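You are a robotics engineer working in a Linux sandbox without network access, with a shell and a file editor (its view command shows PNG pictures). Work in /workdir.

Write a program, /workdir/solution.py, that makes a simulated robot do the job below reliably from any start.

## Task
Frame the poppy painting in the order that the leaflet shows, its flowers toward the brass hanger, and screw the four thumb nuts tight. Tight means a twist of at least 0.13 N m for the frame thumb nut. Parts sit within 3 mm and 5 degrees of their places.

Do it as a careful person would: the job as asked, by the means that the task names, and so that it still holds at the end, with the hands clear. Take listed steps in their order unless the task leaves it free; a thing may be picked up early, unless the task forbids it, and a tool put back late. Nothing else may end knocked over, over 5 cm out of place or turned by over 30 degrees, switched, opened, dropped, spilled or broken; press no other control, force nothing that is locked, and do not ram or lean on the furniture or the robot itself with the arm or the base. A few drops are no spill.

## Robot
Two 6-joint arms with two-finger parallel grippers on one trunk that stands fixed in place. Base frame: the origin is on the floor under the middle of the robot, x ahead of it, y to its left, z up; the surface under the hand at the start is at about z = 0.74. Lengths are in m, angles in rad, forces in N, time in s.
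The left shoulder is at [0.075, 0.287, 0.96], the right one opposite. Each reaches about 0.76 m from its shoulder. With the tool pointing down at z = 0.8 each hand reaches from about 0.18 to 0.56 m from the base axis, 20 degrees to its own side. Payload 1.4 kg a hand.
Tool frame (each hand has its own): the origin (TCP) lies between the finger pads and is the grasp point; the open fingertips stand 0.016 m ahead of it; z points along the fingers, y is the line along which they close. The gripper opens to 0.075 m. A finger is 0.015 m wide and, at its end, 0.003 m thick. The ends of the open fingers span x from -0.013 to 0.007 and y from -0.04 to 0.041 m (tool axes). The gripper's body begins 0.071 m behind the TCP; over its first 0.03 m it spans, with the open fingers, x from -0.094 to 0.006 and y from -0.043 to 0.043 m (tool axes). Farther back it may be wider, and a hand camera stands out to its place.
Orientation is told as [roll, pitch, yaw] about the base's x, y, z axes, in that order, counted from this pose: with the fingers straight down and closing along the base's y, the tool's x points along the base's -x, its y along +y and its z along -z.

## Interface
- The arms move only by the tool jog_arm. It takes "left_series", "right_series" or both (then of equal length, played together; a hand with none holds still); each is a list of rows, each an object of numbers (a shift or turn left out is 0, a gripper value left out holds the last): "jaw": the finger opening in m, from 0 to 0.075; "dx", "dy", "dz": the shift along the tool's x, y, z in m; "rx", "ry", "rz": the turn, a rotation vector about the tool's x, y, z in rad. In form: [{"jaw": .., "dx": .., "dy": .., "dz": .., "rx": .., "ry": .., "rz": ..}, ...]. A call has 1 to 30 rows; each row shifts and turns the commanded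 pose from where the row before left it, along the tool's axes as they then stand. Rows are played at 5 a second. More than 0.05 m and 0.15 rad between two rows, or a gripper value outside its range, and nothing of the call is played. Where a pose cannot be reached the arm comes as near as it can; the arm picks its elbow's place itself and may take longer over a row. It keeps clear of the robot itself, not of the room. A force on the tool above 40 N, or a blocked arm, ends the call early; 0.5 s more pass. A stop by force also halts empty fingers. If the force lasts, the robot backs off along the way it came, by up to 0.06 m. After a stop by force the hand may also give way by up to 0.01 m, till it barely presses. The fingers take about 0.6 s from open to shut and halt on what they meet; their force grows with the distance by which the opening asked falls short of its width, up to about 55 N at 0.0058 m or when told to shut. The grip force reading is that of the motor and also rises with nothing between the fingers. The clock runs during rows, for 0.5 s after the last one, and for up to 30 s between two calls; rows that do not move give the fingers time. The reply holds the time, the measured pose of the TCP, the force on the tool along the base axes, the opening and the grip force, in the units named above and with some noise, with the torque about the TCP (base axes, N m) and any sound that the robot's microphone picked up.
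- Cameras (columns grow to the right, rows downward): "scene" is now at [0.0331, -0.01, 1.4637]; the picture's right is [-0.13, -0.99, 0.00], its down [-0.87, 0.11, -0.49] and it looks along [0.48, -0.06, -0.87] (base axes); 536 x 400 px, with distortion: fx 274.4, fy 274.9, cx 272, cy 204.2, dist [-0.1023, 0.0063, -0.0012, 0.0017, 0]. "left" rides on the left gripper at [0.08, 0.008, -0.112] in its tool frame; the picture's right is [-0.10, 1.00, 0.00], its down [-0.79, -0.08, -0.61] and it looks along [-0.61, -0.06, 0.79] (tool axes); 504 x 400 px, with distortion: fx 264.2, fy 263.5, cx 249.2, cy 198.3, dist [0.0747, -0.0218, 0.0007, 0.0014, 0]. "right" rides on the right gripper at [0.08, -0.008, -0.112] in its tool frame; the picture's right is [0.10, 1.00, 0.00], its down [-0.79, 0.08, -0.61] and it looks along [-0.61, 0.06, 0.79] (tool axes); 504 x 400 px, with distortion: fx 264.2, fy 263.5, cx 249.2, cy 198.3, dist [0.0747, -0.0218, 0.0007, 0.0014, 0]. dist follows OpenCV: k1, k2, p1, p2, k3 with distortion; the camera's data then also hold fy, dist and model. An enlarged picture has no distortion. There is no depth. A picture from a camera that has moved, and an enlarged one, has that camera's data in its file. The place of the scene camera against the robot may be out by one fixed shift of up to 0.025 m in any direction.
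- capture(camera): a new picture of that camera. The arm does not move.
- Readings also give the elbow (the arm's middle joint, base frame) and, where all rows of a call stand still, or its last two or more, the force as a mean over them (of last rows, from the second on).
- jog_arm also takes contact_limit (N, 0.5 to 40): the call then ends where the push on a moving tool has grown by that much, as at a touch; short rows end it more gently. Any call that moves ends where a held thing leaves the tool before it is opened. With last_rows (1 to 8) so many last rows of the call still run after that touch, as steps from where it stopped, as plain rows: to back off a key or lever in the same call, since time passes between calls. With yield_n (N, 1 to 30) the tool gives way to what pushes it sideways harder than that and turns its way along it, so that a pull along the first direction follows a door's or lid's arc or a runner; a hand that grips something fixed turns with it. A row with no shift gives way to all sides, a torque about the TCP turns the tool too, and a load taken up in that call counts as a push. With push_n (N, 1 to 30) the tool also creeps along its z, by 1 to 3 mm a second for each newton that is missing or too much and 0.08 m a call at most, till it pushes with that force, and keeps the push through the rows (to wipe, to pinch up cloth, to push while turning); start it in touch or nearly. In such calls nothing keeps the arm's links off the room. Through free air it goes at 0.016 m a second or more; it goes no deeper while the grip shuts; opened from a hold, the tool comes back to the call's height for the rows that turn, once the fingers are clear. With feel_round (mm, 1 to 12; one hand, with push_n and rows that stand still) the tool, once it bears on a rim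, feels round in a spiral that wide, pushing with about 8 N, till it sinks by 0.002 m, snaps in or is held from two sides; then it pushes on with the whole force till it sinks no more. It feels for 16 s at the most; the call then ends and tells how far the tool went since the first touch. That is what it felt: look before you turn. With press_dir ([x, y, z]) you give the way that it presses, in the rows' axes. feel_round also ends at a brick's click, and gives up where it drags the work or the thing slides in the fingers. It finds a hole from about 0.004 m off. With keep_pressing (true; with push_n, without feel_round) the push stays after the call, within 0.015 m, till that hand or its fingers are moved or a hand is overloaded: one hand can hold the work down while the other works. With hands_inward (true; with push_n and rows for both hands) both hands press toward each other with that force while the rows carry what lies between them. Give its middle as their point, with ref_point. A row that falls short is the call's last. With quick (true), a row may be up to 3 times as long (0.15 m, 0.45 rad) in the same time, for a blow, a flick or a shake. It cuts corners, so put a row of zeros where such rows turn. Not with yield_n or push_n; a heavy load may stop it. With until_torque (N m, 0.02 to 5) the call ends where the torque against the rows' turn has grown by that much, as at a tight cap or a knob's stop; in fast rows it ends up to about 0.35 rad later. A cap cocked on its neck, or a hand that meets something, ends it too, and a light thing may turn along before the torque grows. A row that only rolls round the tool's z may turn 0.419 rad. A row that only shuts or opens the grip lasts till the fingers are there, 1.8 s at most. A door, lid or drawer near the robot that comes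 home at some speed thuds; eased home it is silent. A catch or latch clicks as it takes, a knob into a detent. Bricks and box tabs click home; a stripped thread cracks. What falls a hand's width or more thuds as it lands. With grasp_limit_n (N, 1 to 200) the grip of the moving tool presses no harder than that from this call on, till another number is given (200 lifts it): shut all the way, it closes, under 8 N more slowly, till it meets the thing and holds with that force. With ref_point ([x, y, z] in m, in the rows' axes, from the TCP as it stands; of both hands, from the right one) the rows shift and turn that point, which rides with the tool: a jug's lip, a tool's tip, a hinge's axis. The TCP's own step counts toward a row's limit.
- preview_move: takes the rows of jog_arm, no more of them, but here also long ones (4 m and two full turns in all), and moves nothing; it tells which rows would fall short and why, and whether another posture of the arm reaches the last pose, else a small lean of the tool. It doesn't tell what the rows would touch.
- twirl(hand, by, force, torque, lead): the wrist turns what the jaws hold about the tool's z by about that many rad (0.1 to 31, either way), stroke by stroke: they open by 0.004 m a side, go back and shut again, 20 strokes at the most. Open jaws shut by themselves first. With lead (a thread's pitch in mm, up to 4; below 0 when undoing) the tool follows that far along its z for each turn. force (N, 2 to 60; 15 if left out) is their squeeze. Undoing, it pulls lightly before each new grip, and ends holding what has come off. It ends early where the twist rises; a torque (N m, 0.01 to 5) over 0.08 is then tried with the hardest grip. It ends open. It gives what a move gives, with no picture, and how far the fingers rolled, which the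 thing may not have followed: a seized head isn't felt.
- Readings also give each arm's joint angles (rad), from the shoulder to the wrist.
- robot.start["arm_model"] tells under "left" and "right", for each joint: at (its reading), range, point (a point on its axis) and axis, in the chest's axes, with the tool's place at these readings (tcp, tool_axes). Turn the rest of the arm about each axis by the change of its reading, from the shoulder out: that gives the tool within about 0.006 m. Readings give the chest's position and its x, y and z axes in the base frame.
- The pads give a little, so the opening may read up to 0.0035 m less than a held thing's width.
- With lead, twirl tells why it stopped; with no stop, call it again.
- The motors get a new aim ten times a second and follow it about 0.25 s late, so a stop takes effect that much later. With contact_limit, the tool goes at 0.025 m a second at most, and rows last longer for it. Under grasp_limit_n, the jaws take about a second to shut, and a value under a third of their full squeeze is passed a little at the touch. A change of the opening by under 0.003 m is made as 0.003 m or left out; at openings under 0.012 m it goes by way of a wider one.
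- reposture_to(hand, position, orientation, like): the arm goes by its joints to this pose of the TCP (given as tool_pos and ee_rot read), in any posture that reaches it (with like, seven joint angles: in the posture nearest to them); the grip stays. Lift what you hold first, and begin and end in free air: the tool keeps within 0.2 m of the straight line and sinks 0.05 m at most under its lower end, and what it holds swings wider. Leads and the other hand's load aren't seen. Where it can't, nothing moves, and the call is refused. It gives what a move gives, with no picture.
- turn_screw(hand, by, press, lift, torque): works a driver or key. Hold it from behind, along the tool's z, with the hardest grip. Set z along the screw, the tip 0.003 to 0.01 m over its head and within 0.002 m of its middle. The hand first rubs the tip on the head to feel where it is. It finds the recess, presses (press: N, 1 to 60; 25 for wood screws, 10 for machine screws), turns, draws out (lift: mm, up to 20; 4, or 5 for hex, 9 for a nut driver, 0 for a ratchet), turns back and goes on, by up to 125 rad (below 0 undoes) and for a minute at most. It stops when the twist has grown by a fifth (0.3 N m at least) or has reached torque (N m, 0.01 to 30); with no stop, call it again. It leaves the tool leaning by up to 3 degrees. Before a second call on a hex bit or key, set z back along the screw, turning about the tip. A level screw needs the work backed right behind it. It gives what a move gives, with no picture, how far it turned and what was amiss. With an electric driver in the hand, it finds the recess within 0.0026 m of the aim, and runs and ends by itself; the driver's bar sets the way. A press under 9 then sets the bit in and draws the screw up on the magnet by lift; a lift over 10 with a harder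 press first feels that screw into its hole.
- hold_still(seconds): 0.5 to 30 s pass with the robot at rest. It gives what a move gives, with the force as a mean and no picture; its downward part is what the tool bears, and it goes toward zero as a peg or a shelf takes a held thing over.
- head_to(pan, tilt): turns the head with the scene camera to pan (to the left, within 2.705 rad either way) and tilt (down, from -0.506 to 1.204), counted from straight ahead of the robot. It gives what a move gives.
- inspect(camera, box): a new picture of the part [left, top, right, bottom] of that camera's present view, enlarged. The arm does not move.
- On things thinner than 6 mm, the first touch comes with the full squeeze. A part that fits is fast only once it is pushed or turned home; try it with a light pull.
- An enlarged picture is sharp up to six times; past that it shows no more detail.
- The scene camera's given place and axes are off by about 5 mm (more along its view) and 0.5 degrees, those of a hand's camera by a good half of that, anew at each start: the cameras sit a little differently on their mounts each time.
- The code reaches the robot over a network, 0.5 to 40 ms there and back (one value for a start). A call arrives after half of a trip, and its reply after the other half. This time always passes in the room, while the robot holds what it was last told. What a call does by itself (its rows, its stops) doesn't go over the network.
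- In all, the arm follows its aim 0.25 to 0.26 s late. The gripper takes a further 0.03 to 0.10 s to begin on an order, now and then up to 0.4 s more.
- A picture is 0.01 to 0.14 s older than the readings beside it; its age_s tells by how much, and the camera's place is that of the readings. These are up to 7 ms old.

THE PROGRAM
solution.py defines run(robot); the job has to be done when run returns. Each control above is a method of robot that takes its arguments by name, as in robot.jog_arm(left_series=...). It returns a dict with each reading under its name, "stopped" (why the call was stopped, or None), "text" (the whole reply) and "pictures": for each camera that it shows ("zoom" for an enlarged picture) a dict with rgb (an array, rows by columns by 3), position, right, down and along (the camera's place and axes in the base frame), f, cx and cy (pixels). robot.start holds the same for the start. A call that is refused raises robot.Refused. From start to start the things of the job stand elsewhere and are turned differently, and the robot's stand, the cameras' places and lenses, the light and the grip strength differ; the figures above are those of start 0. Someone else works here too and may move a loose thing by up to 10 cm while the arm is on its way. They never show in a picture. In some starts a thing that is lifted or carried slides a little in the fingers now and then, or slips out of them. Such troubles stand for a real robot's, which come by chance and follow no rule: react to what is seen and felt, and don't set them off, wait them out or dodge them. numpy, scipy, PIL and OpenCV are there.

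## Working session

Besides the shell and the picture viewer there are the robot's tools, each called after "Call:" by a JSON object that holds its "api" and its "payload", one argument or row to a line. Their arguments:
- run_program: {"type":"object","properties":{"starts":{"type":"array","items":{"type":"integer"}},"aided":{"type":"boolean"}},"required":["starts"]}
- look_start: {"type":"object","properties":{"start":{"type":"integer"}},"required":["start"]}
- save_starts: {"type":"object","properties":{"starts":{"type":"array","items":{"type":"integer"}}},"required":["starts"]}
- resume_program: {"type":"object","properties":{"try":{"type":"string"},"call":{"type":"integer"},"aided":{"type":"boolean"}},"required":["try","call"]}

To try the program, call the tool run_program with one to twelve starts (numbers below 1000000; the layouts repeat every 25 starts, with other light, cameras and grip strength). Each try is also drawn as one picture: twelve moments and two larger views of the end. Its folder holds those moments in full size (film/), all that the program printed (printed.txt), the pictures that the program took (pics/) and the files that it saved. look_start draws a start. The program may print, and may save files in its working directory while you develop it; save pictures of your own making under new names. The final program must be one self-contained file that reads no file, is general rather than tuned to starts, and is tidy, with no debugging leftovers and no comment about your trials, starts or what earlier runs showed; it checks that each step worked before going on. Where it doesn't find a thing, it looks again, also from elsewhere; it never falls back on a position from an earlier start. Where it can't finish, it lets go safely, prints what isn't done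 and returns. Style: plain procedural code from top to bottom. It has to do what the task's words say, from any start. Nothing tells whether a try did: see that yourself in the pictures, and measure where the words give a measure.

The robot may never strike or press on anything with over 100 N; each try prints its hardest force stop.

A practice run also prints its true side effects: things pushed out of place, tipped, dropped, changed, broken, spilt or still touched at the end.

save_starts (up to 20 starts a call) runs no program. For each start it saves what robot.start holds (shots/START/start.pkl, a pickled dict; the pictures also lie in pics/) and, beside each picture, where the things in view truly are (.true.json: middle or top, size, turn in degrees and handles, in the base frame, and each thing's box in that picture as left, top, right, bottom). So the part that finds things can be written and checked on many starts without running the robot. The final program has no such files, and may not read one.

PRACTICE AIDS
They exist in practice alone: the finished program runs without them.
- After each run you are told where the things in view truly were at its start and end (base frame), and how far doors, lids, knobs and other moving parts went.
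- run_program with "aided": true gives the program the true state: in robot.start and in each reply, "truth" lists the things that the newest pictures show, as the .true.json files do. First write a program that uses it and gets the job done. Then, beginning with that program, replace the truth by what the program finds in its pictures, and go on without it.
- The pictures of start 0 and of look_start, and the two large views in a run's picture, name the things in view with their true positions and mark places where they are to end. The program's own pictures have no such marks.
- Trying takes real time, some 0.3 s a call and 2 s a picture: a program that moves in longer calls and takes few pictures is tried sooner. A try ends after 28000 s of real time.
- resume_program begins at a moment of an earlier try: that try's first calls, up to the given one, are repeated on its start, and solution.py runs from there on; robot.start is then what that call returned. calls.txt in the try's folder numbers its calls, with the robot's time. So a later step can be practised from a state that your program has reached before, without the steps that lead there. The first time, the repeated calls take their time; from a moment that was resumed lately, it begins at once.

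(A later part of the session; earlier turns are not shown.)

```bash
cd /workdir/dev && cat vis.py
```

```text
# ---------------------------------------------------------------- the parts
# Each part has x along its long side and its origin in the middle of its underside.

COLOURS = {
    'table': (165, 148, 104), 'board': (152, 112, 58), 'walnut': (88, 54, 37), 'red': (170, 48, 40),
    'cream': (205, 197, 165), 'gilt': (188, 138, 28), 'rail': (175, 130, 80), 'brass': (172, 122, 28),
    'glass': (88, 132, 102), 'hole': (45, 32, 14), 'unsure': (165, 148, 104)}
PAINT = {name: i for i, name in enumerate(COLOURS)}
LOG_COLOUR = np.log(np.array(list(COLOURS.values()), float))

SHEET_X, SHEET_Y = 0.075, 0.055
FRAME_X, FRAME_Y, FRAME_H = 0.096, 0.076, 0.012
WINDOW_X, WINDOW_Y = 0.068, 0.048
FLOOR_H, WALL_H, WALL_W, GAP_X, GAP_Y = 0.008, 0.023, 0.02, 0.022, 0.019
STUD_X, STUD_Y, STUD_R, STUD_H = 0.085, 0.065, 0.0025, 0.045
REST_H = 0.014
NUT_R, NUT_H, COLLAR_H, HOLE_R = 0.011, 0.013, 0.003, 0.0029
BORDER = {'red': (0.021, 0.020), 'cream': (0.017, 0.016), 'gilt': (0.011, 0.011)}
THICK = {'painting': 0.003, 'red': 0.003, 'cream': 0.003, 'gilt': 0.003, 'pane': 0.002}
CORNERS = [(1, 1), (-1, 1), (-1, -1), (1, -1)]
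SQUARE = np.array([[i, j, 0.0] for i, j in CORNERS])


def block(x0, x1, y0, y1, z0, z1, top, side=None):
    return [min(x0, x1), min(y0, y1), z0, max(x0, x1), max(y0, y1), z1, PAINT[top], PAINT[side or top]]


def ring(a, b, c, d, h, top, side=None):
    return ([block(-a, a, s * d, s * b, 0, h, top, side) for s in (1, -1)]
            + [block(s * c, s * a, -d, d, 0, h, top, side) for s in (1, -1)])


def shape_of(kind):
    """Blocks and upright rods (x, y, radius, foot, top, paint) that make up a part."""
    blocks, rods = [], []
    if kind == 'back':
        blocks = [block(-FRAME_X, FRAME_X, -FRAME_Y, FRAME_Y, 0, FLOOR_H, 'board', 'unsure'),
                  block(-0.012, 0.012, FRAME_Y, FRAME_Y + 0.024, 0, 0.002, 'unsure')]
        for i, j in CORNERS:
            blocks.append(block(i * GAP_X, i * FRAME_X, j * (FRAME_Y - WALL_W), j * FRAME_Y, FLOOR_H, WALL_H, 'walnut'))
            blocks.append(block(i * (FRAME_X - WALL_W), i * FRAME_X, j * GAP_Y, j * FRAME_Y, FLOOR_H, WALL_H, 'walnut'))
            rods.append([i * STUD_X, j * STUD_Y, STUD_R, WALL_H, STUD_H - 0.0018, PAINT['brass']])
    elif kind == 'frame':
        blocks = ring(FRAME_X, FRAME_Y, WINDOW_X, WINDOW_Y, FRAME_H, 'walnut')
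    elif kind == 'painting':
        blocks = [block(-SHEET_X, SHEET_X, -SHEET_Y, SHEET_Y, 0, THICK[kind], 'cream', 'table')]
    elif kind == 'pane':
        blocks = ring(SHEET_X, SHEET_Y, SHEET_X - 0.0015, SHEET_Y - 0.0015, THICK[kind], 'glass')
    elif kind in BORDER:
        blocks = ring(SHEET_X, SHEET_Y, SHEET_X - BORDER[kind][0], SHEET_Y - BORDER[kind][1], THICK[kind], kind,
                      'table')
    elif kind == 'rest':
        blocks = [block(s * 0.027, s * 0.043, -0.053, 0.053, 0, REST_H, 'rail') for s in (1, -1)]
        blocks.append(block(-0.027, 0.027, -0.008, 0.008, 0, 0.006, 'rail'))
    elif kind == 'nut':
        rods = [[0, 0, NUT_R, COLLAR_H, NUT_H, PAINT['brass']], [0, 0, 0.0075, 0, COLLAR_H, PAINT['unsure']]]
    return np.array(blocks).reshape(-1, 8), np.array(rods).reshape(-1, 6)


def part(kind, T):
    """A part at a pose. Its filling is what lies in it: that hides things, but its outline is not looked for."""
    blocks, rods = shape_of(kind)
    return {'kind': kind, 'T': T, 'blocks': blocks, 'rods': rods, 'filling': []}


def box(T, *sides):
    return dict(part('box', T), blocks=np.array([block(*sides, 'unsure')]))


# ---------------------------------------------------------------- pictures

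GAMMA = 2.2


def view_of(picture):
    """A picture with its camera's pose as a matrix."""
    axes = np.column_stack([picture['right'], picture['down'], picture['along']])
    return {'rgb': np.asarray(picture['rgb'], np.float32), 'T': pose(picture['position'], turn(turn_of(axes))),
            'f': np.array([picture['f'], picture.get('fy', picture['f'])]),
            'c': np.array([picture['cx'], picture['cy']]), 'dist': picture.get('dist'), 'blind': None}


def bend(view, xy):
    if view['dist'] is None:
        return xy
    k1, k2, p1, p2, k3 = view['dist']
    x, y = xy[..., 0], xy[..., 1]
    r = np.minimum(x * x + y * y, 2.2)
    s = 1 + k1 * r + k2 * r * r + k3 * r ** 3
    return np.stack([x * s + 2 * p1 * x * y + p2 * (r + 2 * x * x), y * s + p1 * (r + 2 * y * y) + 2 * p2 * x * y], -1)


def project(view, X):
    d = apply(inv(view['T']), X)
    return bend(view, d[..., :2] / np.maximum(d[..., 2:], 1e-3)) * view['f'] + view['c']


def rays(view, uv):
    seen = (np.asarray(uv, float) - view['c']) / view['f']
    xy = seen
    for _ in range(0 if view['dist'] is None else 10):
        xy = xy + seen - bend(view, xy)
    d = np.concatenate([xy, np.ones_like(xy[..., :1])], -1) @ view['T'][:3, :3].T
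    return d / norm(d, axis=-1, keepdims=True)


def on_level(view, uv, z):
    d, eye = rays(view, uv), view['T'][:3, 3]
    return eye + d * ((z - eye[2]) / d[..., 2:])


def in_view(view, uv, margin=0):
    size = np.array(view['rgb'].shape[1::-1])
    return ((uv >= margin) & (uv <= size - 1 - margin)).all(-1)


def sample(image, uv):
    maps = np.asarray(uv, np.float32).reshape(uv.shape[0], -1, 2)
    out = cv2.remap(image, maps, None, cv2.INTER_LINEAR, borderMode=cv2.BORDER_REPLICATE)
    return out.reshape(uv.shape[:-1] + image.shape[2:])


def trace(things, eye, d):
    """Distance and paint of the first surface along each ray."""
    far = np.where(d[:, 2] < -1e-6, (TABLE - eye[2]) / np.minimum(d[:, 2], -1e-6), 9.0)
    paint = np.full(len(d), PAINT['table'])
    for thing in things:
        o, v = apply(inv(thing['T']), eye), d @ thing['T'][:3, :3] + 1e-12
        for b in list(thing['blocks']) + thing['filling']:
            t0, t1 = (b[:3] - o) / v, (b[3:6] - o) / v
            enter = np.minimum(t0, t1)
            t = enter.max(1)
            hit = (t <= np.maximum(t0, t1).min(1)) & (t > 0) & (t < far)
            far = np.where(hit, t, far)
            paint = np.where(hit, np.where(enter.argmax(1) == 2, b[6], b[7]), paint)
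        for x, y, r, z0, z1, colour in thing['rods']:
            a, e = (v[:, :2] ** 2).sum(1), o[:2] - [x, y]
            mid = -(v[:, :2] @ e) / a
            square = mid ** 2 - (e @ e - r * r) / a
            half = np.sqrt(np.maximum(square, 0))
            t0, t1 = (z0 - o[2]) / v[:, 2], (z1 - o[2]) / v[:, 2]
            t = np.maximum(mid - half, np.minimum(t0, t1))
            hit = (square > 0) & (t <= np.minimum(mid + half, np.maximum(t0, t1))) & (t > 0) & (t < far)
            far, paint = np.where(hit, t, far), np.where(hit, colour, paint)
    return far, paint.astype(int)


def edge_points(thing, eye, step):
    """Points on all edges of a part, and the edges' directions, in the part's own axes."""
    points, along = [], []

    def line(a, b):
        n = max(1, int(norm(b - a) / step))
        points.append(a + (b - a) * ((np.arange(n) + 0.5) / n)[:, None])
        along.append(np.tile((b - a) / norm(b - a), (n, 1)))

    for b in thing['blocks']:
        for k in range(3):
            if b[3 + k] - b[k] < 0.004:
                continue
            for i in (0, 3):
                for j in (0, 3):
                    a = b[:3].copy()
                    a[(k + 1) % 3], a[(k + 2) % 3] = b[(k + 1) % 3 + i], b[(k + 2) % 3 + j]
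                    line(a, a + np.eye(3)[k] * (b[3 + k] - b[k]))
    o = apply(inv(thing['T']), eye)
    for x, y, r, z0, z1, _ in thing['rods']:
        a = np.linspace(0, 2 * np.pi, max(12, int(4 * np.pi * r / step)), endpoint=False)
        for z in (z0, z1) if z1 - z0 > 0.001 else (z1,):
            points.append(np.column_stack([x + r * np.cos(a), y + r * np.sin(a), z + 0 * a]))
            along.append(np.column_stack([-np.sin(a), np.cos(a), 0 * a]))
        reach = np.hypot(o[0] - x, o[1] - y)
        if z1 - z0 > 0.001 and reach > r:
            for s in (1, -1):
                a = np.arctan2(o[1] - y, o[0] - x) + s * np.arccos(r / reach)
                foot = np.array([x + r * np.cos(a), y + r * np.sin(a), z0])
                line(foot, foot + UP * (z1 - z0))
    return np.vstack(points), np.vstack(along)


def outline(view, movers, others, spacing=5.0):
    """The visible edges between unlike colours: points, picture normals and expected colour steps."""
    eye = view['T'][:3, 3]
    X, tangent = [], []
    for thing in movers:
        step = spacing * max(norm(thing['T'][:3, 3] - eye), 0.1) / view['f'][0]
        points, along = edge_points(thing, eye, max(step, 0.0008))
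        X.append(apply(thing['T'], points))
        tangent.append(along @ thing['T'][:3, :3].T)
    X, tangent = np.vstack(X), np.vstack(tangent)
    uv = project(view, X)
    t = project(view, X + 1e-4 * tangent) - uv
    depth = (X - eye) @ view['T'][:3, 2]
    keep = in_view(view, uv, -25) & (depth > 0.03) & (norm(t, axis=1) * depth > 0.3e-4 * view['f'][0])
    X, uv, t, depth = X[keep], uv[keep], t[keep], depth[keep]
    n = t[:, ::-1] * [1, -1] / norm(t, axis=1, keepdims=True)
    things, distance = movers + others, norm(X - eye, axis=1)
    far0, paint0 = trace(things, eye, rays(view, uv - 0.15 * n))
    far1, paint1 = trace(things, eye, rays(view, uv + 0.15 * n))
    step = LOG_COLOUR[paint1] - LOG_COLOUR[paint0]
    keep = (np.abs(np.minimum(far0, far1) - distance) < 0.001 + depth / view['f'][0]) & (norm(step, axis=1) > 0.3)
    keep &= (paint0 != PAINT['unsure']) & (paint1 != PAINT['unsure'])
    return X[keep], n[keep], step[keep]


def likeness(change, step):
    """How well changes of log colour match the expected steps. Shadows count little at coloured edges."""
    hue = norm(step - step.mean(-1, keepdims=True), axis=-1, keepdims=True)
    drop = np.where(hue > 0.6 * np.abs(step.sum(-1, keepdims=True)) / 3 ** 0.5, 0.85, 0.0)
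    step, change = step - drop * step.mean(-1, keepdims=True), change - drop * change.mean(-1, keepdims=True)
    size = norm(step, axis=-1)
    signal = (change * step).sum(-1) / size
    stray = np.sqrt(np.maximum((change ** 2).sum(-1) - signal ** 2, 0))
    return np.clip((signal - stray) / np.minimum(size, 1.0), 0, None)


def find_edges(view, X, n, step, reach):
    """Offset of the best matching edge from each point, its strength, and whether the point can be seen."""
    offsets = np.arange(-reach - 3, reach + 4)
    line = project(view, X)[:, None] + offsets[:, None] * n[:, None]
    side = n[:, None, ::-1] * [1, -1]
    colour = sum(sample(view['rgb'], line + k * side) for k in (-1, 0, 1)) / 3 + 4
    usable = in_view(view, line, 1)
    if view['blind'] is not None:
        usable &= sample(view['blind'], line) < 0.1
    usable = usable[:, 5:-1] & usable[:, 1:-5] & usable[:, 3:-3]
    wide = likeness(np.log(colour[:, 5:-1] / colour[:, 1:-5]), step[:, None]) * usable
    narrow = likeness(np.log(colour[:, 4:-2] / colour[:, 2:-4]), step[:, None])
    offsets = offsets[3:-3]
    best = (np.minimum(wide, 0.8) * np.sqrt(narrow) * np.exp(-0.7 * (offsets / reach) ** 2)).argmax(1)
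    rows = np.arange(len(X))
    light = (colour[rows[:, None], best[:, None] + np.arange(7)] / 100) ** GAMMA
    rise = np.diff(light, axis=1)
    whole = rise[:, 1:5].sum(1)
    weights = np.maximum(np.einsum('nkc,nc->nk', rise, whole), 0) * [0.3, 1, 1, 1, 1, 0.3]
    weights = (weights / (weights.max(1, keepdims=True) + 1e-12)) ** 2 + 1e-9
    found = offsets[best] + weights @ (np.arange(6) - 2.5) / weights.sum(1)
    return found, wide[rows, best], usable[:, reach]


def pixel_slopes(view, X, n):
    """How each point's picture moves along its normal when the point shifts."""
    uv = project(view, X)
    return np.column_stack([((project(view, X + 1e-5 * e) - uv) * n).sum(1) / 1e-5 for e in np.eye(3)])


def align(views, movers, others, pivot, spread, reaches=(8, 5, 3, 2, 2)):
    """The rigid motion about a pivot that lays the movers' outline on the pictures.

    spread gives how far each of the six parts of the motion may be expected to go. Returns the motion,
    the share of the outline that was found, the number of points found and the motion's covariance.
    """
    prior = np.diag(1 / np.asarray(spread, float) ** 2) if np.ndim(spread) == 1 else np.linalg.inv(spread)
    x, share, count, information = np.zeros(6), 0.0, 0, prior
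    for reach in reaches:
        motion = about(pivot, turn(x[3:]), x[:3])
        moved = [dict(thing, T=motion @ thing['T']) for thing in movers]
        J, offset, weight, seen, scale = [], [], [], [], []
        for view in views:
            X, n, step = outline(view, moved, others)
            if len(X):
                found, strength, usable = find_edges(view, X, n, step, reach)
                g = pixel_slopes(view, X, n)
                J.append(np.hstack([g, np.cross(X - pivot - x[:3], g)]))
                offset.append(found)
                weight.append(np.minimum(strength, 0.7) / 0.7 * (strength > 0.2))
                seen.append(usable)
                scale.append(np.full(len(X), max(1.0, view['f'][0] / 900)))
        if not J:
            break
        J, offset, weight, seen, scale = map(np.concatenate, (J, offset, weight, seen, scale))
        dx = np.zeros(6)
        for width in (reach, 0.6 * reach, 0.4 * reach, 0.3 * reach, 0.3 * reach):
            w = weight / (1 + ((offset - J @ dx) / (width * scale)) ** 2) ** 2 / scale ** 2
            information = J.T @ (J * w[:, None]) + prior
            dx = np.linalg.solve(information, J.T @ (w * offset) - prior @ x)
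        good = (weight > 0) & (np.abs(offset - J @ dx) < 0.9 * scale)
        share, count = (good & seen).sum() / max(seen.sum(), 1), int(good.sum())
        x = np.r_[x[:3] + dx[:3], turn_of(turn(dx[3:]) @ turn(x[3:]))]
    return about(pivot, turn(x[3:]), x[:3]), share, count, np.linalg.inv(information)


def best_motion(view, movers, others, pivot, motions, blur):
    """Out of many rigid motions (rows of shift and turn), the one whose outline fits the picture best."""
    X, n, step = outline(view, movers, others)
    if len(X) < 8:
        return np.eye(4), 0.0
    pick = np.unique(np.linspace(0, len(X) - 1, 220).astype(int))
    X, n, step = X[pick] - pivot, n[pick], step[pick]
    image = np.log(cv2.GaussianBlur(view['rgb'], (0, 0), blur / 2) + 4)
    scores = []
    for chunk in np.array_split(motions, len(motions) // 1500 + 1):
        R = Rotation.from_rotvec(chunk[:, 3:]).as_matrix()
        uv = project(view, X @ R.transpose(0, 2, 1) + pivot + chunk[:, None, :3])
        change = sample(image, uv + blur * n) - sample(image, uv - blur * n)
        strength = np.minimum(likeness(change, step) / 0.7, 1) * in_view(view, uv)
        if view['blind'] is not None:
            strength *= sample(view['blind'], uv + blur * n) + sample(view['blind'], uv - blur * n) < 0.5
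        scores.append(strength.mean(1))
    scores = np.concatenate(scores)
    best = motions[scores.argmax()]
    return about(pivot, turn(best[3:]), best[:3]), scores.max()


def lattice(*spans):
    """All combinations of six (extent, step) ranges."""
    axes = [np.arange(-int(extent / step), int(extent / step) + 1) * step for extent, step in spans]
    return np.stack(np.meshgrid(*axes, indexing='ij'), -1).reshape(-1, len(spans))


def find_disc(view, T, radius, reach):
    """The middle of a disc that differs from what lies round it, sought in the level plane of T, and its contrast."""
    step, half = radius / 14, int((reach + 1.5 * radius) / radius * 14)
    a, b = np.meshgrid(*[np.arange(-half, half + 1) * step] * 2)
    image = np.log(sample(view['rgb'], project(view, apply(T, np.stack([a, b, 0 * a], -1)))) + 6)
    i, j = np.meshgrid(*[np.arange(-18, 19)] * 2)
    r, sector = np.hypot(i, j) - 14, (np.arctan2(j, i) % (2 * np.pi) / (np.pi / 4)).astype(int)
    band = -r * np.exp(-r * r / 3.0)
    steps = []
    for k in range(8):
        inside, outside = np.maximum(band, 0) * (sector == k), np.maximum(-band, 0) * (sector == k)
        steps.append(norm(cv2.filter2D(image, -1, inside / inside.sum() - outside / outside.sum()), axis=2))
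    score = np.sqrt(steps).mean(0) ** 2 * (np.hypot(a, b) <= reach)
    peak = np.maximum(score - 0.85 * score.max(), 0)
    k = np.unravel_index(score.argmax(), score.shape)
    peak *= np.hypot(a - a[k], b - b[k]) < 4 * step
    return apply(T, [(peak * a).sum() / peak.sum(), (peak * b).sum() / peak.sum(), 0]), score.max()


def find_brass(view, top, reach):
    """The middle of the most nut-like patch of brass, sought in the level plane through top."""
    half = int((reach + 0.018) / 0.0005)
    a, b = np.mgrid[-half:half + 1, -half:half + 1] * 0.0005
    r, g, blue = np.moveaxis(np.log(sample(view['rgb'], project(view, top + np.dstack([a, b, 0 * a]))) + 6), -1, 0)
    brass = g - blue - np.maximum(r - g - 0.4, 0)
    radius = np.hypot(*np.mgrid[-36:37, -36:37]) * 0.0005
    inside, outside = radius < NUT_R, (radius > NUT_R + 0.002) & (radius < 0.018)
    score = cv2.filter2D(brass, -1, inside / inside.sum() - outside / outside.sum()) - (np.hypot(a, b) > reach)
    k = np.unravel_index(score.argmax(), score.shape)
    return top + [a[k], b[k], 0]


def find_pin(view, foot, radius, height, reach):
    """The level shift of a brass pin with a chamfered tip from where it is expected, and how clearly it shows."""
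    a = np.linspace(0, 2 * np.pi, 24)
    circle = np.column_stack([np.cos(a), np.sin(a), 0 * a])
    top = project(view, foot + height * UP)
    size = np.ptp(project(view, foot + radius * circle)[:, 0])
    half = int(3 * size)

    def shape(wider, low):
        rings = [(radius + wider, low), (radius + wider, height - 0.0018), (radius - 0.0009 + wider, height + wider / 2)]
        uv = np.vstack([project(view, foot + r * circle + z * UP) for r, z in rings]) - top + half
        mask = np.zeros((2 * half + 1,) * 2, np.uint8)
        return cv2.fillConvexPoly(mask, cv2.convexHull((uv * 16).astype(np.int32)), 255, cv2.LINE_AA, 4) / 255

    inside = shape(0, 0.4 * height)
    outside = np.maximum(shape(0.0012, 0.5 * height) - shape(0, -height), 0)
    colour = np.clip(view['rgb'], 0, 255).astype(np.uint8)
    change = np.log(colour + 6.0) - np.log(cv2.medianBlur(colour, 2 * int(2 * size) + 1) + 6.0)
    brassy = np.clip(np.maximum(change[..., 0], 0) + np.maximum(change[..., 0] - change[..., 2], 0), 0, 0.7) / 0.7
    fit = cv2.filter2D(brassy, -1, inside / inside.sum() - outside / outside.sum())
    shifts = lattice((reach, 0.0001), (reach, 0.0001), (0, 1))
    score = sample(fit.astype(np.float32), project(view, foot + height * UP + shifts))
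    return shifts[score.argmax()], score.max()


def find_nut(view, top, reach):
    """The middle of a nut's top, from its hole and, for the distance, the width of its rim; and how clearly it shows."""
    eye = view['T'][:3, 3]
    hole, contrast = find_disc(view, pose(top), HOLE_R, reach)
    a = np.linspace(0, 2 * np.pi, 360, endpoint=False)
    spokes = np.column_stack([np.cos(a), np.sin(a), 0 * a]) @ rz(np.arctan2(*(hole - eye)[1::-1])).T
    r = np.arange(0.008, 0.014, 0.00005)
    image = np.log(sample(view['rgb'], project(view, hole + r[:, None, None] * spokes)) + 25)
    edge, r = norm(image[4:] - image[:-4], axis=2), r[2:-2]
    edge /= edge.max(0) + 0.08
    waves = np.column_stack([a * 0 + 1, np.cos(a), np.sin(a), 1 + np.cos(2 * a), np.sin(2 * a)])
    rim = np.full(len(a), r[np.convolve((edge ** 2).mean(1), np.hanning(25), 'same').argmax()])
    for width in (0.0012, 0.0008, 0.0008):
        near = edge ** 4 * (np.abs(r[:, None] - rim) < width) + 1e-9
        weight = np.minimum(near.max(0) ** 0.25, 0.6)
        fit = np.linalg.lstsq(waves * weight[:, None], r @ near / near.sum(0) * weight, rcond=None)[0]
        rim = waves @ fit
    middle = hole + fit[1] * spokes[0] + fit[2] * spokes[90]
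    return eye + (middle - eye) * NUT_R / fit[0], min(contrast, 1.0) * (weight > 0.45).mean()
```

```bash
cd /workdir/dev && cat ctl.py plan.py
```

```text
# ---------------------------------------------------------------- where the hands truly are
# The readings come from the motors. Each arm's joint offsets, sag and the shift of its base are learnt
# from what its camera sees of the parts.

W = SimpleNamespace()
PLAY = np.radians(0.2)
RUN_UP = np.array([0.022, 0.014, 0.018, 0.018, 0.018, 0.018])
MODEL_MEAN = np.r_[np.zeros(6), 0.002, 0.002, 0.003, 0.003, np.zeros(5), PLAY]
MODEL_SPREAD = np.r_[0.01, 0.02, 0.02, 0.05, 0.04, 0.05, 0.001, 0.002, 0.01, 0.01, 0.015, 0.015, 0.008, 0.005, 0.005, 0.001]
FINGERTIP = np.array([0.004, 0.0022, 0.0168])
OPEN = 0.075


class Setback(Exception):
    """A step did not work. It may be tried again after a new look at the table."""


def new_arm(reply, hand):
    q, whole = np.delete(reply[hand + '_joint angles'], 2), view_of(reply['pictures'][hand])
    return SimpleNamespace(q=q, aim=q.copy(), goal=q.copy(), way=np.zeros(6), bias=np.zeros(6), slack=0.0, jaw=OPEN,
                           twist=0.0, model=MODEL_MEAN.copy(), notes=[], fix=np.eye(4), whole=whole,
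                           camera=inv(read_pose(reply, hand)) @ whole['T'], load=None, taken=None, parked=False)


def note_readings(reply):
    for hand, arm in W.arms.items():
        q = np.delete(reply[hand + '_joint angles'], 2)
        J = jacobian(hand, q) * np.array([1, 1, 1, 0.3, 0.3, 0.3])[:, None]
        miss = gap(forward(hand, q), read_pose(reply, hand)) * [1, 1, 1, 0.3, 0.3, 0.3]
        q = q + np.linalg.solve(J.T @ J + 0.003 * np.eye(6), J.T @ miss)
        arm.q, arm.jaw, arm.twist = q, reply[hand + '_gripper_width'], reply[hand + '_moment'][2]
    return reply


def weight_torques(hand, q):
    T, points, axes = chain(hand, q)
    weights = [((points[1] + points[2]) / 2, 12, 1), ((points[2] + points[3]) / 2, 10, 2), (points[4], 7, 3),
               (apply(T, [-0.03, 0, -0.1]), 7, 4)]
    torque = np.zeros(6)
    for place, weight, last in weights:
        arms = place - points[:last + 1]
        torque[:last + 1] += weight * (arms[:, 0] * axes[:last + 1, 1] - arms[:, 1] * axes[:last + 1, 0])
    return torque


def joint_errors(hand, q, slack, model):
    return model[:6] + np.r_[model[15] * slack, model[6:10] * weight_torques(hand, q)[1:5], 0]


def lag(hand, q):
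    """How far friction holds each sliding joint behind its aim."""
    return np.array([0.0045, 0.002 + 0.0012 * abs(weight_torques(hand, q)[1]), 0.0068, 0.0085, 0.0083, 0.0077])


def base_error(hand, model):
    return about(shoulder(hand), turn([model[13], model[14], 0]), model[10:13])


def modelled(hand, q, slack, model):
    return base_error(hand, model) @ forward(hand, q + joint_errors(hand, q, slack, model))


def tool(hand):
    """The best knowledge of the tool's true pose."""
    arm = W.arms[hand]
    return arm.fix @ modelled(hand, arm.q, arm.slack, arm.model)


def joints_for(hand, T, slack=0.0):
    """The readings at which the tool truly has this pose, and their margin to the limits."""
    arm = W.arms[hand]
    true, margin = inverse(hand, inv(arm.fix @ base_error(hand, arm.model)) @ T)
    q = true - joint_errors(hand, true - arm.model[:6], slack, arm.model)
    return q, min(margin, (q - LIMITS[:, 0]).min(), (LIMITS[:, 1] - q).min(), 0.5 * (q[2] - FORE_BEND - 0.05))


def learn(hand, seen, covariance):
    """Take in a sighting of the tool's true pose, with its covariance about the TCP."""
    arm = W.arms[hand]
    floor = np.diag(np.array([0.0007] * 3 + [0.002] * 3) ** 2)
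    note = (arm.q.copy(), arm.slack, seen, np.linalg.cholesky(np.linalg.inv(covariance + floor)).T)
    if len(arm.notes) < 24:
        arm.notes.append(note)

        def misses(x):
            model = MODEL_MEAN + x * MODEL_SPREAD
            return np.concatenate([x] + [w @ gap(modelled(hand, q, slack, model), T) for q, slack, T, w in arm.notes])

        fit = least_squares(misses, (arm.model - MODEL_MEAN) / MODEL_SPREAD, loss='soft_l1', f_scale=2.5, max_nfev=4)
        arm.model = MODEL_MEAN + fit.x * MODEL_SPREAD


# ---------------------------------------------------------------- looking with the hands

def finger_mask(view, T, jaw):
    """The part of a hand camera's picture that the gripper covers."""
    mask = np.zeros(view['rgb'].shape[:2], np.uint8)
    solids = [[[x, y, z] for x in (0.008, -0.09) for y in (-0.062, 0.062) for z in (-0.066, -0.1)]]
    for s in (1, -1):
        slices = [(0.0185, -0.005, 0.004), (-0.01, -0.018, 0.0115), (-0.05, -0.05, 0.03), (-0.071, -0.085, 0.03)]
        rings = [[[x, s * (jaw / 2 + y), z] for x in (back, 0.006) for y in (-0.001, thick)] for z, back, thick in slices]
        solids += [a + b for a, b in zip(rings, rings[1:])]
    for solid in solids:
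        corners = np.clip(project(view, apply(T, solid)), -4000, 4000)
        cv2.fillConvexPoly(mask, cv2.convexHull(corners.astype(np.int32)), 1)
    return cv2.dilate(mask, np.ones((3, 3))).astype(np.float32)


def hand_view(hand, picture):
    arm, T = W.arms[hand], tool(hand)
    view = dict(view_of(picture), T=T @ arm.camera)
    view['blind'] = finger_mask(view, T, arm.jaw)
    return view


def capture(hand):
    return hand_view(hand, W.robot.capture(camera=hand)['pictures'][hand])


def enlarge(camera, points, margin=0.0):
    """An enlarged picture of the part of a camera's view that holds the points."""
    view = W.scene if camera == 'scene' else dict(W.arms[camera].whole, T=tool(camera) @ W.arms[camera].camera)
    uv, size = project(view, points), np.array(view['rgb'].shape[1::-1])
    low, high = np.clip(uv.min(0), 0, size), np.clip(uv.max(0), 0, size)
    half = size * np.clip(((high - low) / size).max() * (0.5 + margin), 1 / 12, 0.5)
    middle = np.clip((low + high) / 2, half, size - half)
    sides = [int(a) for a in np.r_[middle - half, middle + half]]
    picture = W.robot.inspect(camera=camera, box=sides)['pictures']['zoom']
    return dict(view_of(picture), T=view['T']) if camera == 'scene' else hand_view(camera, picture)


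def find_fingertips(hand, views):
    """Correct the camera's place on the hand by where the open fingertips stand in its pictures."""
    arm = W.arms[hand]
    view = dict(views[0], T=arm.camera, rgb=np.max([v['rgb'] for v in views], 0))
    across, along = np.meshgrid(np.arange(0.024, 0.056, 0.0002), np.arange(0.034, -0.014, -0.0002))
    rows, misses = [0.07 * np.eye(3)], [np.zeros(3)]
    for s in (1, -1):
        plane = np.stack([np.full_like(across, FINGERTIP[0]), s * across, along], -1)
        light = sample(view['rgb'], project(view, plane))[..., 0] ** GAMMA
        dark = np.percentile(light, 4)
        labels = cv2.connectedComponents((light < dark + 0.12 * (np.median(light) - dark)).astype(np.uint8))[1]
        core = labels == np.bincount(labels[-1][labels[-1] > 0], minlength=1).argmax()
        ground = cv2.dilate(light, np.ones((17, 17)))
        finger = core | (cv2.dilate(core.astype(np.uint8), np.ones((11, 11))) > 0) & (light < (dark + ground) / 2)
        top = np.nonzero(finger.any(1))[0].min()
        seen = np.array([FINGERTIP[0], s * across[top:top + 12][finger[top:top + 12]].mean(), along[top, 0]])
        ray = (seen - arm.camera[:3, 3]) / norm(seen - arm.camera[:3, 3])
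        rows.append(np.eye(3) - np.outer(ray, ray))
        misses.append(rows[-1] @ (FINGERTIP * [1, s, 1] + [0, s * arm.jaw / 2, 0] - seen))
    rows, misses = np.vstack(rows), np.concatenate(misses)
    shift = np.linalg.lstsq(rows, misses, rcond=None)[0]
    trail('tips', hand, shift * 1000, norm(rows @ shift - misses) * 1000)
    if norm(rows @ shift - misses) > 0.0016:
        raise Setback(f'the {hand} camera does not show its fingertips clearly')
    arm.camera = shifted(arm.camera, shift)


def scenery(but=()):
    return [thing for name, thing in W.parts.items() if name not in but]


def held():
    return [arm.load[0] for arm in W.arms.values() if arm.load]


def carry_loads():
    for hand, arm in W.arms.items():
        if arm.load:
            W.parts[arm.load[0]]['T'] = tool(hand) @ arm.load[1]


def locate(hand, views, names=None, wide=0.0, study=False, level=False):
    """Find the hand's true pose from the named parts in its pictures. Returns whether they were seen."""
    arm = W.arms[hand]
    carry_loads()
    names = [n for n in names or W.parts if n not in held() and W.parts[n]['kind'] != 'rest']
    movers, others = [W.parts[n] for n in names], scenery(names)
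    T = tool(hand)
    views = [dict(view, T=T @ arm.camera) for view in views]
    eye = views[0]['T']

    def shift_hand(motion):
        for view in views:
            view['T'] = inv(motion) @ view['T']
        if arm.load:
            W.parts[arm.load[0]]['T'] = inv(motion) @ W.parts[arm.load[0]]['T']
        return inv(motion) @ T

    if wide:
        turns = lattice((0, 1), (0, 1), (0, 1), (wide, 0.013), (wide, 0.013), (wide * 0.8, 0.03))
        turns[:, 3:] = turns[:, 3:] @ eye[:3, :3].T
        T = shift_hand(best_motion(views[0], movers, others, eye[:3, 3], turns, 3)[0])
        motion = align(views[:1], movers, others, T[:3, 3], [0.02] * 3 + [0.05] * 3, (14, 10, 6))[0]
        T = shift_hand(motion)
    spread = [0.003, 0.003] + [1e-5] * 4 if level else [0.003] * 3 + [0.02 if wide else 0.006] * 3
    if len(views) > 1:
        T = shift_hand(align(views[:1], movers, others, T[:3, 3], spread, (7, 4))[0])
    motion, share, count, covariance = align(views, movers, others, T[:3, 3], spread, (7, 4, 3, 2))
    T = shift_hand(motion)
    seen = share > 0.5 and count > 30
    trail('locate', hand, share=share, count=count, off=gap(tool(hand), T) * 1000, views=views, things=(movers, others))
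    if seen:
        if study:
            learn(hand, T, covariance)
        arm.fix = T @ inv(modelled(hand, arm.q, arm.slack, arm.model))
    carry_loads()
    return seen


# ---------------------------------------------------------------- moving

def row_between(A, B):
    D = inv(A) @ B
    return dict(zip(('dx', 'dy', 'dz', 'rx', 'ry', 'rz'), np.r_[D[:3, 3], turn_of(D[:3, :3])].tolist()))


def play(hand, aims, jaw=None, **options):
    """Send the arm through joint aims, one row each. Returns why it was stopped, or None."""
    arm = W.arms[hand]
    for first in range(0, len(aims), 30):
        chunk = [arm.aim] + list(aims[first:first + 30])
        poses = [forward(hand, q) for q in chunk]
        rows = [row_between(a, b) for a, b in zip(poses, poses[1:])]
        if jaw is not None:
            for row, width in zip(rows, np.broadcast_to(jaw, len(aims))[first:]):
                row['jaw'] = float(width)
        reply = note_readings(W.robot.jog_arm(**{hand + '_series': rows}, **options))
        arm.aim, arm.parked = chunk[-1], False
        if reply['stopped']:
            trail('stopped', hand, why=reply['stopped'])
            arm.aim, arm.goal, arm.way, arm.bias = arm.q.copy(), arm.q.copy(), np.zeros(6), np.zeros(6)
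            break
    carry_loads()
    if arm.load and 'left the tool' in (reply['stopped'] or ''):
        name, arm.load = arm.load[0], None
        raise Setback(f'the {name} slipped out of the fingers')
    return reply['stopped']


def follow(hand, path, jaw=None, **options):
    """Lead the joints along a path of readings, each aimed ahead by what its friction holds it back."""
    arm = W.arms[hand]
    aims, mark = [], arm.goal.copy()
    longest = np.array([0.045, 0.135]) * (2.9 if options.get('quick') else 1)
    for q in path:
        moving = (q - mark) * arm.way > 0
        moving |= np.abs(q - mark) > 0.003
        arm.way, mark = np.where(moving, np.sign(q - mark), arm.way), np.where(moving, q, mark)
        aim, last = mark + arm.bias + lag(hand, mark) * arm.way, aims[-1] if aims else arm.aim
        step = gap(forward(hand, last), forward(hand, aim))
        count = int((norm(step.reshape(2, 3), axis=1) / longest).max()) + 1
        aims += [last + (aim - last) * (k + 1) / count for k in range(count)]
    arm.goal, arm.slack = mark, -arm.way[0]
    if np.ndim(jaw):
        jaw = np.interp(np.linspace(0, 1, len(aims)), np.linspace(0, 1, len(jaw)), jaw)
    return play(hand, aims, jaw, **options)


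def take_up_miss(hand, share=1.0):
    """In free air, what the joints fell short by is added to their later aims."""
    arm = W.arms[hand]
    arm.bias = np.clip(arm.bias + share * (arm.goal - arm.q), -0.04, 0.04)
    arm.goal = arm.aim - arm.bias - lag(hand, arm.goal) * arm.way


def intended(hand):
    arm = W.arms[hand]
    return arm.fix @ modelled(hand, arm.goal, arm.slack, arm.model)


def through(hand, poses, jaw=None, **options):
    """Move the tool through true poses, one row each."""
    arm = W.arms[hand]
    path, slack, last = [], arm.slack, arm.goal
    for T in poses:
        q = joints_for(hand, T, slack)[0]
        if abs(q[0] - last[0]) > 0.003:
            slack, last = -np.sign(q[0] - last[0]), q
            q = joints_for(hand, T, slack)[0]
        path.append(q)
    return follow(hand, path, jaw, **options)


def steps(A, B, step):
    d = gap(A, B)
    count = int(max(norm(d[:3]) / step, norm(d[3:]) / (4 * step))) + 1
    return [blend(A, B, (k + 1) / count) for k in range(count)]


def line(hand, T, step=0.02, jaw=None, **options):
    """Move the tool straight to a true pose."""
    return through(hand, steps(intended(hand), T, step), jaw, **options)


def miss_of(hand, T, point=(0, 0, 0)):
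    now = tool(hand)
    return np.r_[apply(T, point) - apply(now, point), gap(now, T)[3:]]


def settle(hand, goal, back, near_enough, look=None, tries=5):
    """Come to goal() from the side of back, look, and come again with a better aim until near_enough().

    Every joint arrives sliding, and the same way each time, which makes the arrival repeatable.
    """
    arm = W.arms[hand]
    stroke = joints_for(hand, goal())[0] - joints_for(hand, shifted(goal(), back))[0]
    way = np.where(np.abs(stroke) > 0.002, np.sign(stroke), np.where(arm.way < 0, -1.0, 1.0))
    run_up = np.maximum(RUN_UP - np.abs(stroke), 0) * way
    q = joints_for(hand, goal(), -way[0])[0]
    for attempt in range(tries):
        path = [q - s * stroke for s in (0.5, 1.0) if attempt]
        path += [q - stroke - s * run_up for s in (1.0, 1.0, 0.6, 0.3, 0.0)]
        count = 4 + int(norm(back) / 0.008)
        if follow(hand, path + [q - stroke * (1 - (k + 1) / count) ** 1.4 for k in range(count)]):
            return False
        if look:
            look()
        done = near_enough()
        if done:
            break
        q = q + (0.6 if attempt else 1.0) * (joints_for(hand, goal(), -way[0])[0] - arm.q)
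    take_up_miss(hand)
    return done


def set_jaw(hand, width, rows=2, **options):
    return play(hand, [W.arms[hand].aim] * rows, width, **options)


def swing(hand, q, jaw=None, pace=0.035):
    """Go to these readings by the joints."""
    arm = W.arms[hand]
    poses = [forward(hand, arm.goal + (q - arm.goal) * s) for s in np.linspace(0, 1, 9)]
    length = sum(max(norm(gap(a, b)[:3]), 0.33 * norm(gap(a, b)[3:])) for a, b in zip(poses, poses[1:]))
    count = int(length / pace) + 2
    ease = np.arange(1, count + 1) / count
    stop = follow(hand, [arm.goal + (q - arm.goal) * s for s in 0.6 * ease + 0.4 * ease ** 2 * (3 - 2 * ease)], jaw)
    take_up_miss(hand, 0.6)
    return stop

# ---------------------------------------------------------------- what the hands can reach

TIP = 0.0168
FINGER = np.array([[-0.046, -0.093, 0.025], [-0.033, -0.053, 0.019], [-0.0135, -0.033, 0.011], [0.005, -0.016, 0.006],
                   [TIP, -0.005, 0.0035]])
LAYERS = ['painting', 'red', 'cream', 'gilt', 'pane', 'frame']
SEAT = {'painting': 0.008, 'red': 0.011, 'cream': 0.014, 'gilt': 0.017, 'pane': 0.020, 'frame': WALL_H}
OVERLAP, PINCH_JAW = 0.012, 0.026
DIPS, TILTS = np.radians([28, 33, 38, 44, 50]), np.radians([14, 18, 22, 27, 33])
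RELEASES = np.array(list(itertools.product(DIPS[2:], (0.008, 0.013))))


def hand_points(jaw):
    """Points on the surface of the fingers, the gripper's body, its camera and the wrist, in tool axes."""
    points = []
    for z in np.r_[np.arange(TIP, -0.01, -0.005), -0.016, -0.024, -0.033, -0.046]:
        back, thick = (np.interp(z, FINGER[:, 0], FINGER[:, k]) for k in (1, 2))
        points += itertools.product(np.linspace(back, 0.006, 2 + int(-back / 0.012)),
                                    [s * (jaw / 2 + y) for s in (1, -1) for y in (0, thick)], [z])
    half = max(0.045, 0.032 + jaw / 2)
    points += itertools.product(np.linspace(-0.094, 0.008, 6), np.linspace(-half, half, 3), (-0.055, -0.072, -0.09))
    points += itertools.product((0.066, 0.094), (-0.022, 0, 0.022), (-0.104, -0.132))
    points += [(-0.044 + 0.033 * np.cos(a), 0.033 * np.sin(a), z) for a in np.arange(8) * np.pi / 4
               for z in (-0.12, -0.15, -0.18, -0.21)]
    return np.array(points)


def solids(thing):
    """Low and high corners of boxes that enclose a part."""
    if thing['kind'] == 'pane':
        return np.array([[-SHEET_X, -SHEET_Y, 0, SHEET_X, SHEET_Y, THICK['pane']]])
    rods = [[x - r, y - r, z0, x + r, y + r, z1 + 0.002] for x, y, r, z0, z1, _ in thing['rods']]
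    return np.array(list(thing['blocks'][:, :6]) + rods)


def distance(X, things, far=0.02):
    """How far points are from the nearest of the things, up to a limit."""
    flat_X = X.reshape(-1, 3)
    d = np.full(len(flat_X), far)
    for thing in things:
        boxes = solids(thing)
        low, high = boxes[:, :3].min(0), boxes[:, 3:].max(0)
        corners = apply(thing['T'], list(itertools.product(*zip(low, high))))
        near = np.nonzero(flat_X[:, 2] < corners[:, 2].max() + far)[0]
        near = near[((flat_X[near, :2] > corners.min(0)[:2] - far) & (flat_X[near, :2] < corners.max(0)[:2] + far)).all(1)]
        P = apply(inv(thing['T']), flat_X[near])
        for b in boxes:
            outside = np.maximum(b[:3] - P, P - b[3:])
            d[near] = np.minimum(d[near], norm(np.maximum(outside, 0), axis=1) + np.minimum(outside.max(1), 0))
    return d.reshape(X.shape[:-1])


def clearance(poses, jaw, things):
    """The room round the hand at each pose. The farther a point is from the fingertips, the more it needs."""
    points = hand_points(jaw)
    X = points @ np.swapaxes(poses[..., :3, :3], -1, -2) + poses[..., None, :3, 3]
    above_table = np.where(points[:, 2] > 0.004, 0.002, 0) + X[..., 2] - TABLE
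    return (np.minimum(distance(X, things), above_table) - 0.025 * (TIP - points[:, 2])).min(-1)


def ease(hand, stages):
    """How well candidates can be carried out, from 1 (easily) down to 0 and below (not at all).

    Each stage holds the candidates' tool poses, the jaws' opening and the things to keep clear of.
    """
    score = np.ones(np.broadcast_shapes(*[poses.shape[:-2] for poses, _, _ in stages]))
    model = W.arms[hand].model
    for poses, _, _ in stages:
        q, margin = inverse(hand, inv(base_error(hand, model)) @ poses)
        margin = np.minimum(margin, np.minimum(q - model[:6] - LIMITS[:, 0], LIMITS[:, 1] - q + model[:6]).min(-1))
        score = np.minimum(score, (margin - 0.06) / 0.25)
    for poses, jaw, things in stages:
        able = score > 0
        if things is not None and able.any():
            room = clearance(np.broadcast_to(poses, score.shape + (4, 4))[able], jaw, things)
            score[able] = np.minimum(score[able], room / 0.002)
    return score


def edge_frame(side, half_x=SHEET_X, half_y=SHEET_Y):
    """The middle of one of a part's four lower edges, with x pointing inward."""
    return pose(R=rz(side * np.pi / 2)) @ pose([-(half_x, half_y)[side % 2], 0, 0])


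def half_length(side):
    return (SHEET_X, SHEET_Y)[side % 2]


def border_grips(kind):
    """Ways to take a part by its border from above: tool poses in the part's axes, with width and awkwardness."""
    grips = []
    size, spots, low = (FRAME_X, FRAME_Y), (0.0, -0.007, 0.007), 0.002
    if kind == 'back':
        widths, spots, low = (WALL_W, WALL_W), (-0.036, 0.036), 0.011
    elif kind == 'frame':
        widths, spots = (FRAME_X - WINDOW_X, FRAME_Y - WINDOW_Y), (0.0, -0.025, 0.025)
    else:
        widths, size, low = BORDER[kind], (SHEET_X, SHEET_Y), -0.0025
    for side, way, lean, spot in itertools.product(range(4), (1, -1), np.radians([-20, -5, 10, 20, 30, 38, 45]), spots):
        R, width = tool_axes(way * np.pi / 2, lean), widths[side % 2]
        tips = np.array([[x, 0, TIP] for x in (-0.005, 0.006)]) @ R.T
        G = pose([width / 2, spot - tips[:, 1].mean(), low - tips[:, 2].min()], R)
        grips.append(SimpleNamespace(T=edge_frame(side, *size) @ G, side=side, width=width,
                                     cost=0.3 * abs(lean - 0.2) + 3 * abs(spot) + 0.03 * (side % 2 == 0)))
    return grips


def tipped(side, tilt, roll=0.0):
    """A sheet raised at one side, and rolled, about a corner of its opposite edge."""
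    corner = edge_frame(side) @ pose([2 * half_length(side), -np.sign(roll) * half_length(side + 1), 0])
    return corner @ pose(R=spin(0, roll) @ spin(1, tilt)) @ inv(corner)


def under_edge(grip, dip, jaw, tilt=0.0):
    """An open pinch, turned down by dip, whose lower finger bears the edge of a sheet that is tipped by tilt."""
    edge = edge_frame(grip.side)
    raised = (tipped(grip.side, tilt) @ edge)[:3, 3] - edge[:3, 3]
    return shifted(edge @ pose(R=spin(1, dip)) @ pose([0, 0, max(jaw / 2 - grip.G[2, 3], 0)]) @ grip.G, raised)


def scoop(grip, dip, back=0.0):
    """The open pinch with its lower fingertip just over the table, under the edge of a sheet on its rest."""
    T = under_edge(grip, dip, PINCH_JAW)
    low = apply(T, hand_points(PINCH_JAW)[:8])[:, 2].min()
    return shifted(T, UP * min(0.0015 - REST_H - low, 0) - back * edge_frame(grip.side)[:3, 0])


def letting_go(kind, side, high):
    """The tilt at which a sheet's edge, and the fingertip under it, is so high over the wall."""
    return np.arcsin((WALL_H + high - SEAT[kind]) / (2 * half_length(side)))


@functools.lru_cache
def pinch_grips(kind):
    """Ways to take a sheet by its faces. G is the tool's pose in the axes of the edge that is held.

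    With each go the poses, in the sheet's axes, to scoop it up, to carry it tipped and to let go of it.
    """
    grips = []
    for side, top, slant, spot in itertools.product(range(4), (1, -1), np.arange(-4, 5) * 0.2, np.arange(-2, 3) * 0.0125):
        R = rz(slant) @ np.array([[0, 0, 1], [top, 0, 0], [0, top, 0]])
        G = pose([OVERLAP, spot, THICK[kind] / 2] - TIP * R[:, 2], R)
        grip = SimpleNamespace(T=edge_frame(side) @ G, G=G, side=side, cost=0.4 * abs(slant) + 8 * abs(spot))
        grip.scoops = [scoop(grip, dip) for dip in DIPS]
        grip.carries = [tipped(side, tilt) @ grip.T for tilt in TILTS]
        grip.releases = [under_edge(grip, dip, 0.02, letting_go(kind, side, high)) for dip, high in RELEASES]
        grips.append(grip)
    return grips


def best_of(score, choices, cost):
    best = (score - cost).argmax(1)
    return score[np.arange(len(score)), best], choices[best]


def pinch_picks(hand, grips, T, things):
    """For each grip, the ease of picking a sheet up, the dip to scoop with and the tilt to close at."""
    low, high = T @ np.array([g.scoops for g in grips]), T @ np.array([g.carries for g in grips])
    out = shifted(low, -0.018 * (T @ np.array([edge_frame(g.side) for g in grips]))[:, None, :3, 0])
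    a, dips = best_of(ease(hand, [(low, PINCH_JAW, things), (out, PINCH_JAW, things), (shifted(out, 0.04 * UP), 0, None)]),
                      DIPS, 0.4 * DIPS)
    b, tilts = best_of(ease(hand, [(high, 0.006, things), (shifted(high, 0.04 * UP), 0, None)]), TILTS, 0.4 * TILTS)
    return np.minimum(a, b), dips, tilts


def pinch_places(hand, grips, seat, things):
    """For each grip, the ease of laying a sheet in, the tilt to come in at, and the dip and height to let go with."""
    low, high = seat @ np.array([g.releases for g in grips]), seat @ np.array([g.carries for g in grips])
    a, ends = best_of(ease(hand, [(low, 0.02, things), (low @ pose([0, 0, -0.025]), 0, None)]), RELEASES,
                      0.4 * np.abs(RELEASES[:, 0] - 0.78) + 40 * RELEASES[:, 1])
    b, tilts = best_of(ease(hand, [(shifted(high, -0.003 * UP), 0.013, things), (shifted(high, 0.04 * UP), 0, None)]),
                       TILTS, 0.4 * TILTS)
    return np.minimum(a, b), tilts, *ends.T


def border_picks(hand, grips, T, things):
    score = np.zeros(len(grips))
    for width in {g.width for g in grips}:
        some = np.array([g.width == width for g in grips])
        G = T @ np.array([g.T for g in grips])[some]
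        score[some] = ease(hand, [(G, width + 0.009, things), (shifted(G, 0.05 * UP), 0, None)])
    return (score,)


def pushes(side, spot, start):
    """Shut fingers in a gap of the wall, start outside the pocket: tool poses in the back's axes, and their awkwardness."""
    z = np.arange(TIP, -0.006, -0.001)
    back, thick = (np.interp(z, FINGER[:, 0], FINGER[:, k]) for k in (1, 2))
    tips = np.vstack([np.column_stack([x + 0 * z, s * thick, z]) for x in (back, 0.006) for s in (1, -1)])
    poses, costs = [], []
    for heading, lean in itertools.product(np.arange(24) * np.pi / 12, (0.0, 0.2, 0.4, 0.6, 0.75)):
        R = tool_axes(heading, lean)
        X = tips @ R.T
        height = X[:, 2] - X[:, 2].min()
        lead = X[height < 0.006][X[height < 0.006, 0].argmax()]
        poses.append(pose([-start - lead[0], spot - X[height < 0.006, 1].mean(), WALL_H - 0.004 - X[:, 2].min()], R))
        costs.append(100 * (lead[0] - X[height < 0.002, 0].max()) + 0.2 * abs(lean - 0.3))
    return edge_frame(side) @ np.array(poses), np.array(costs)
```

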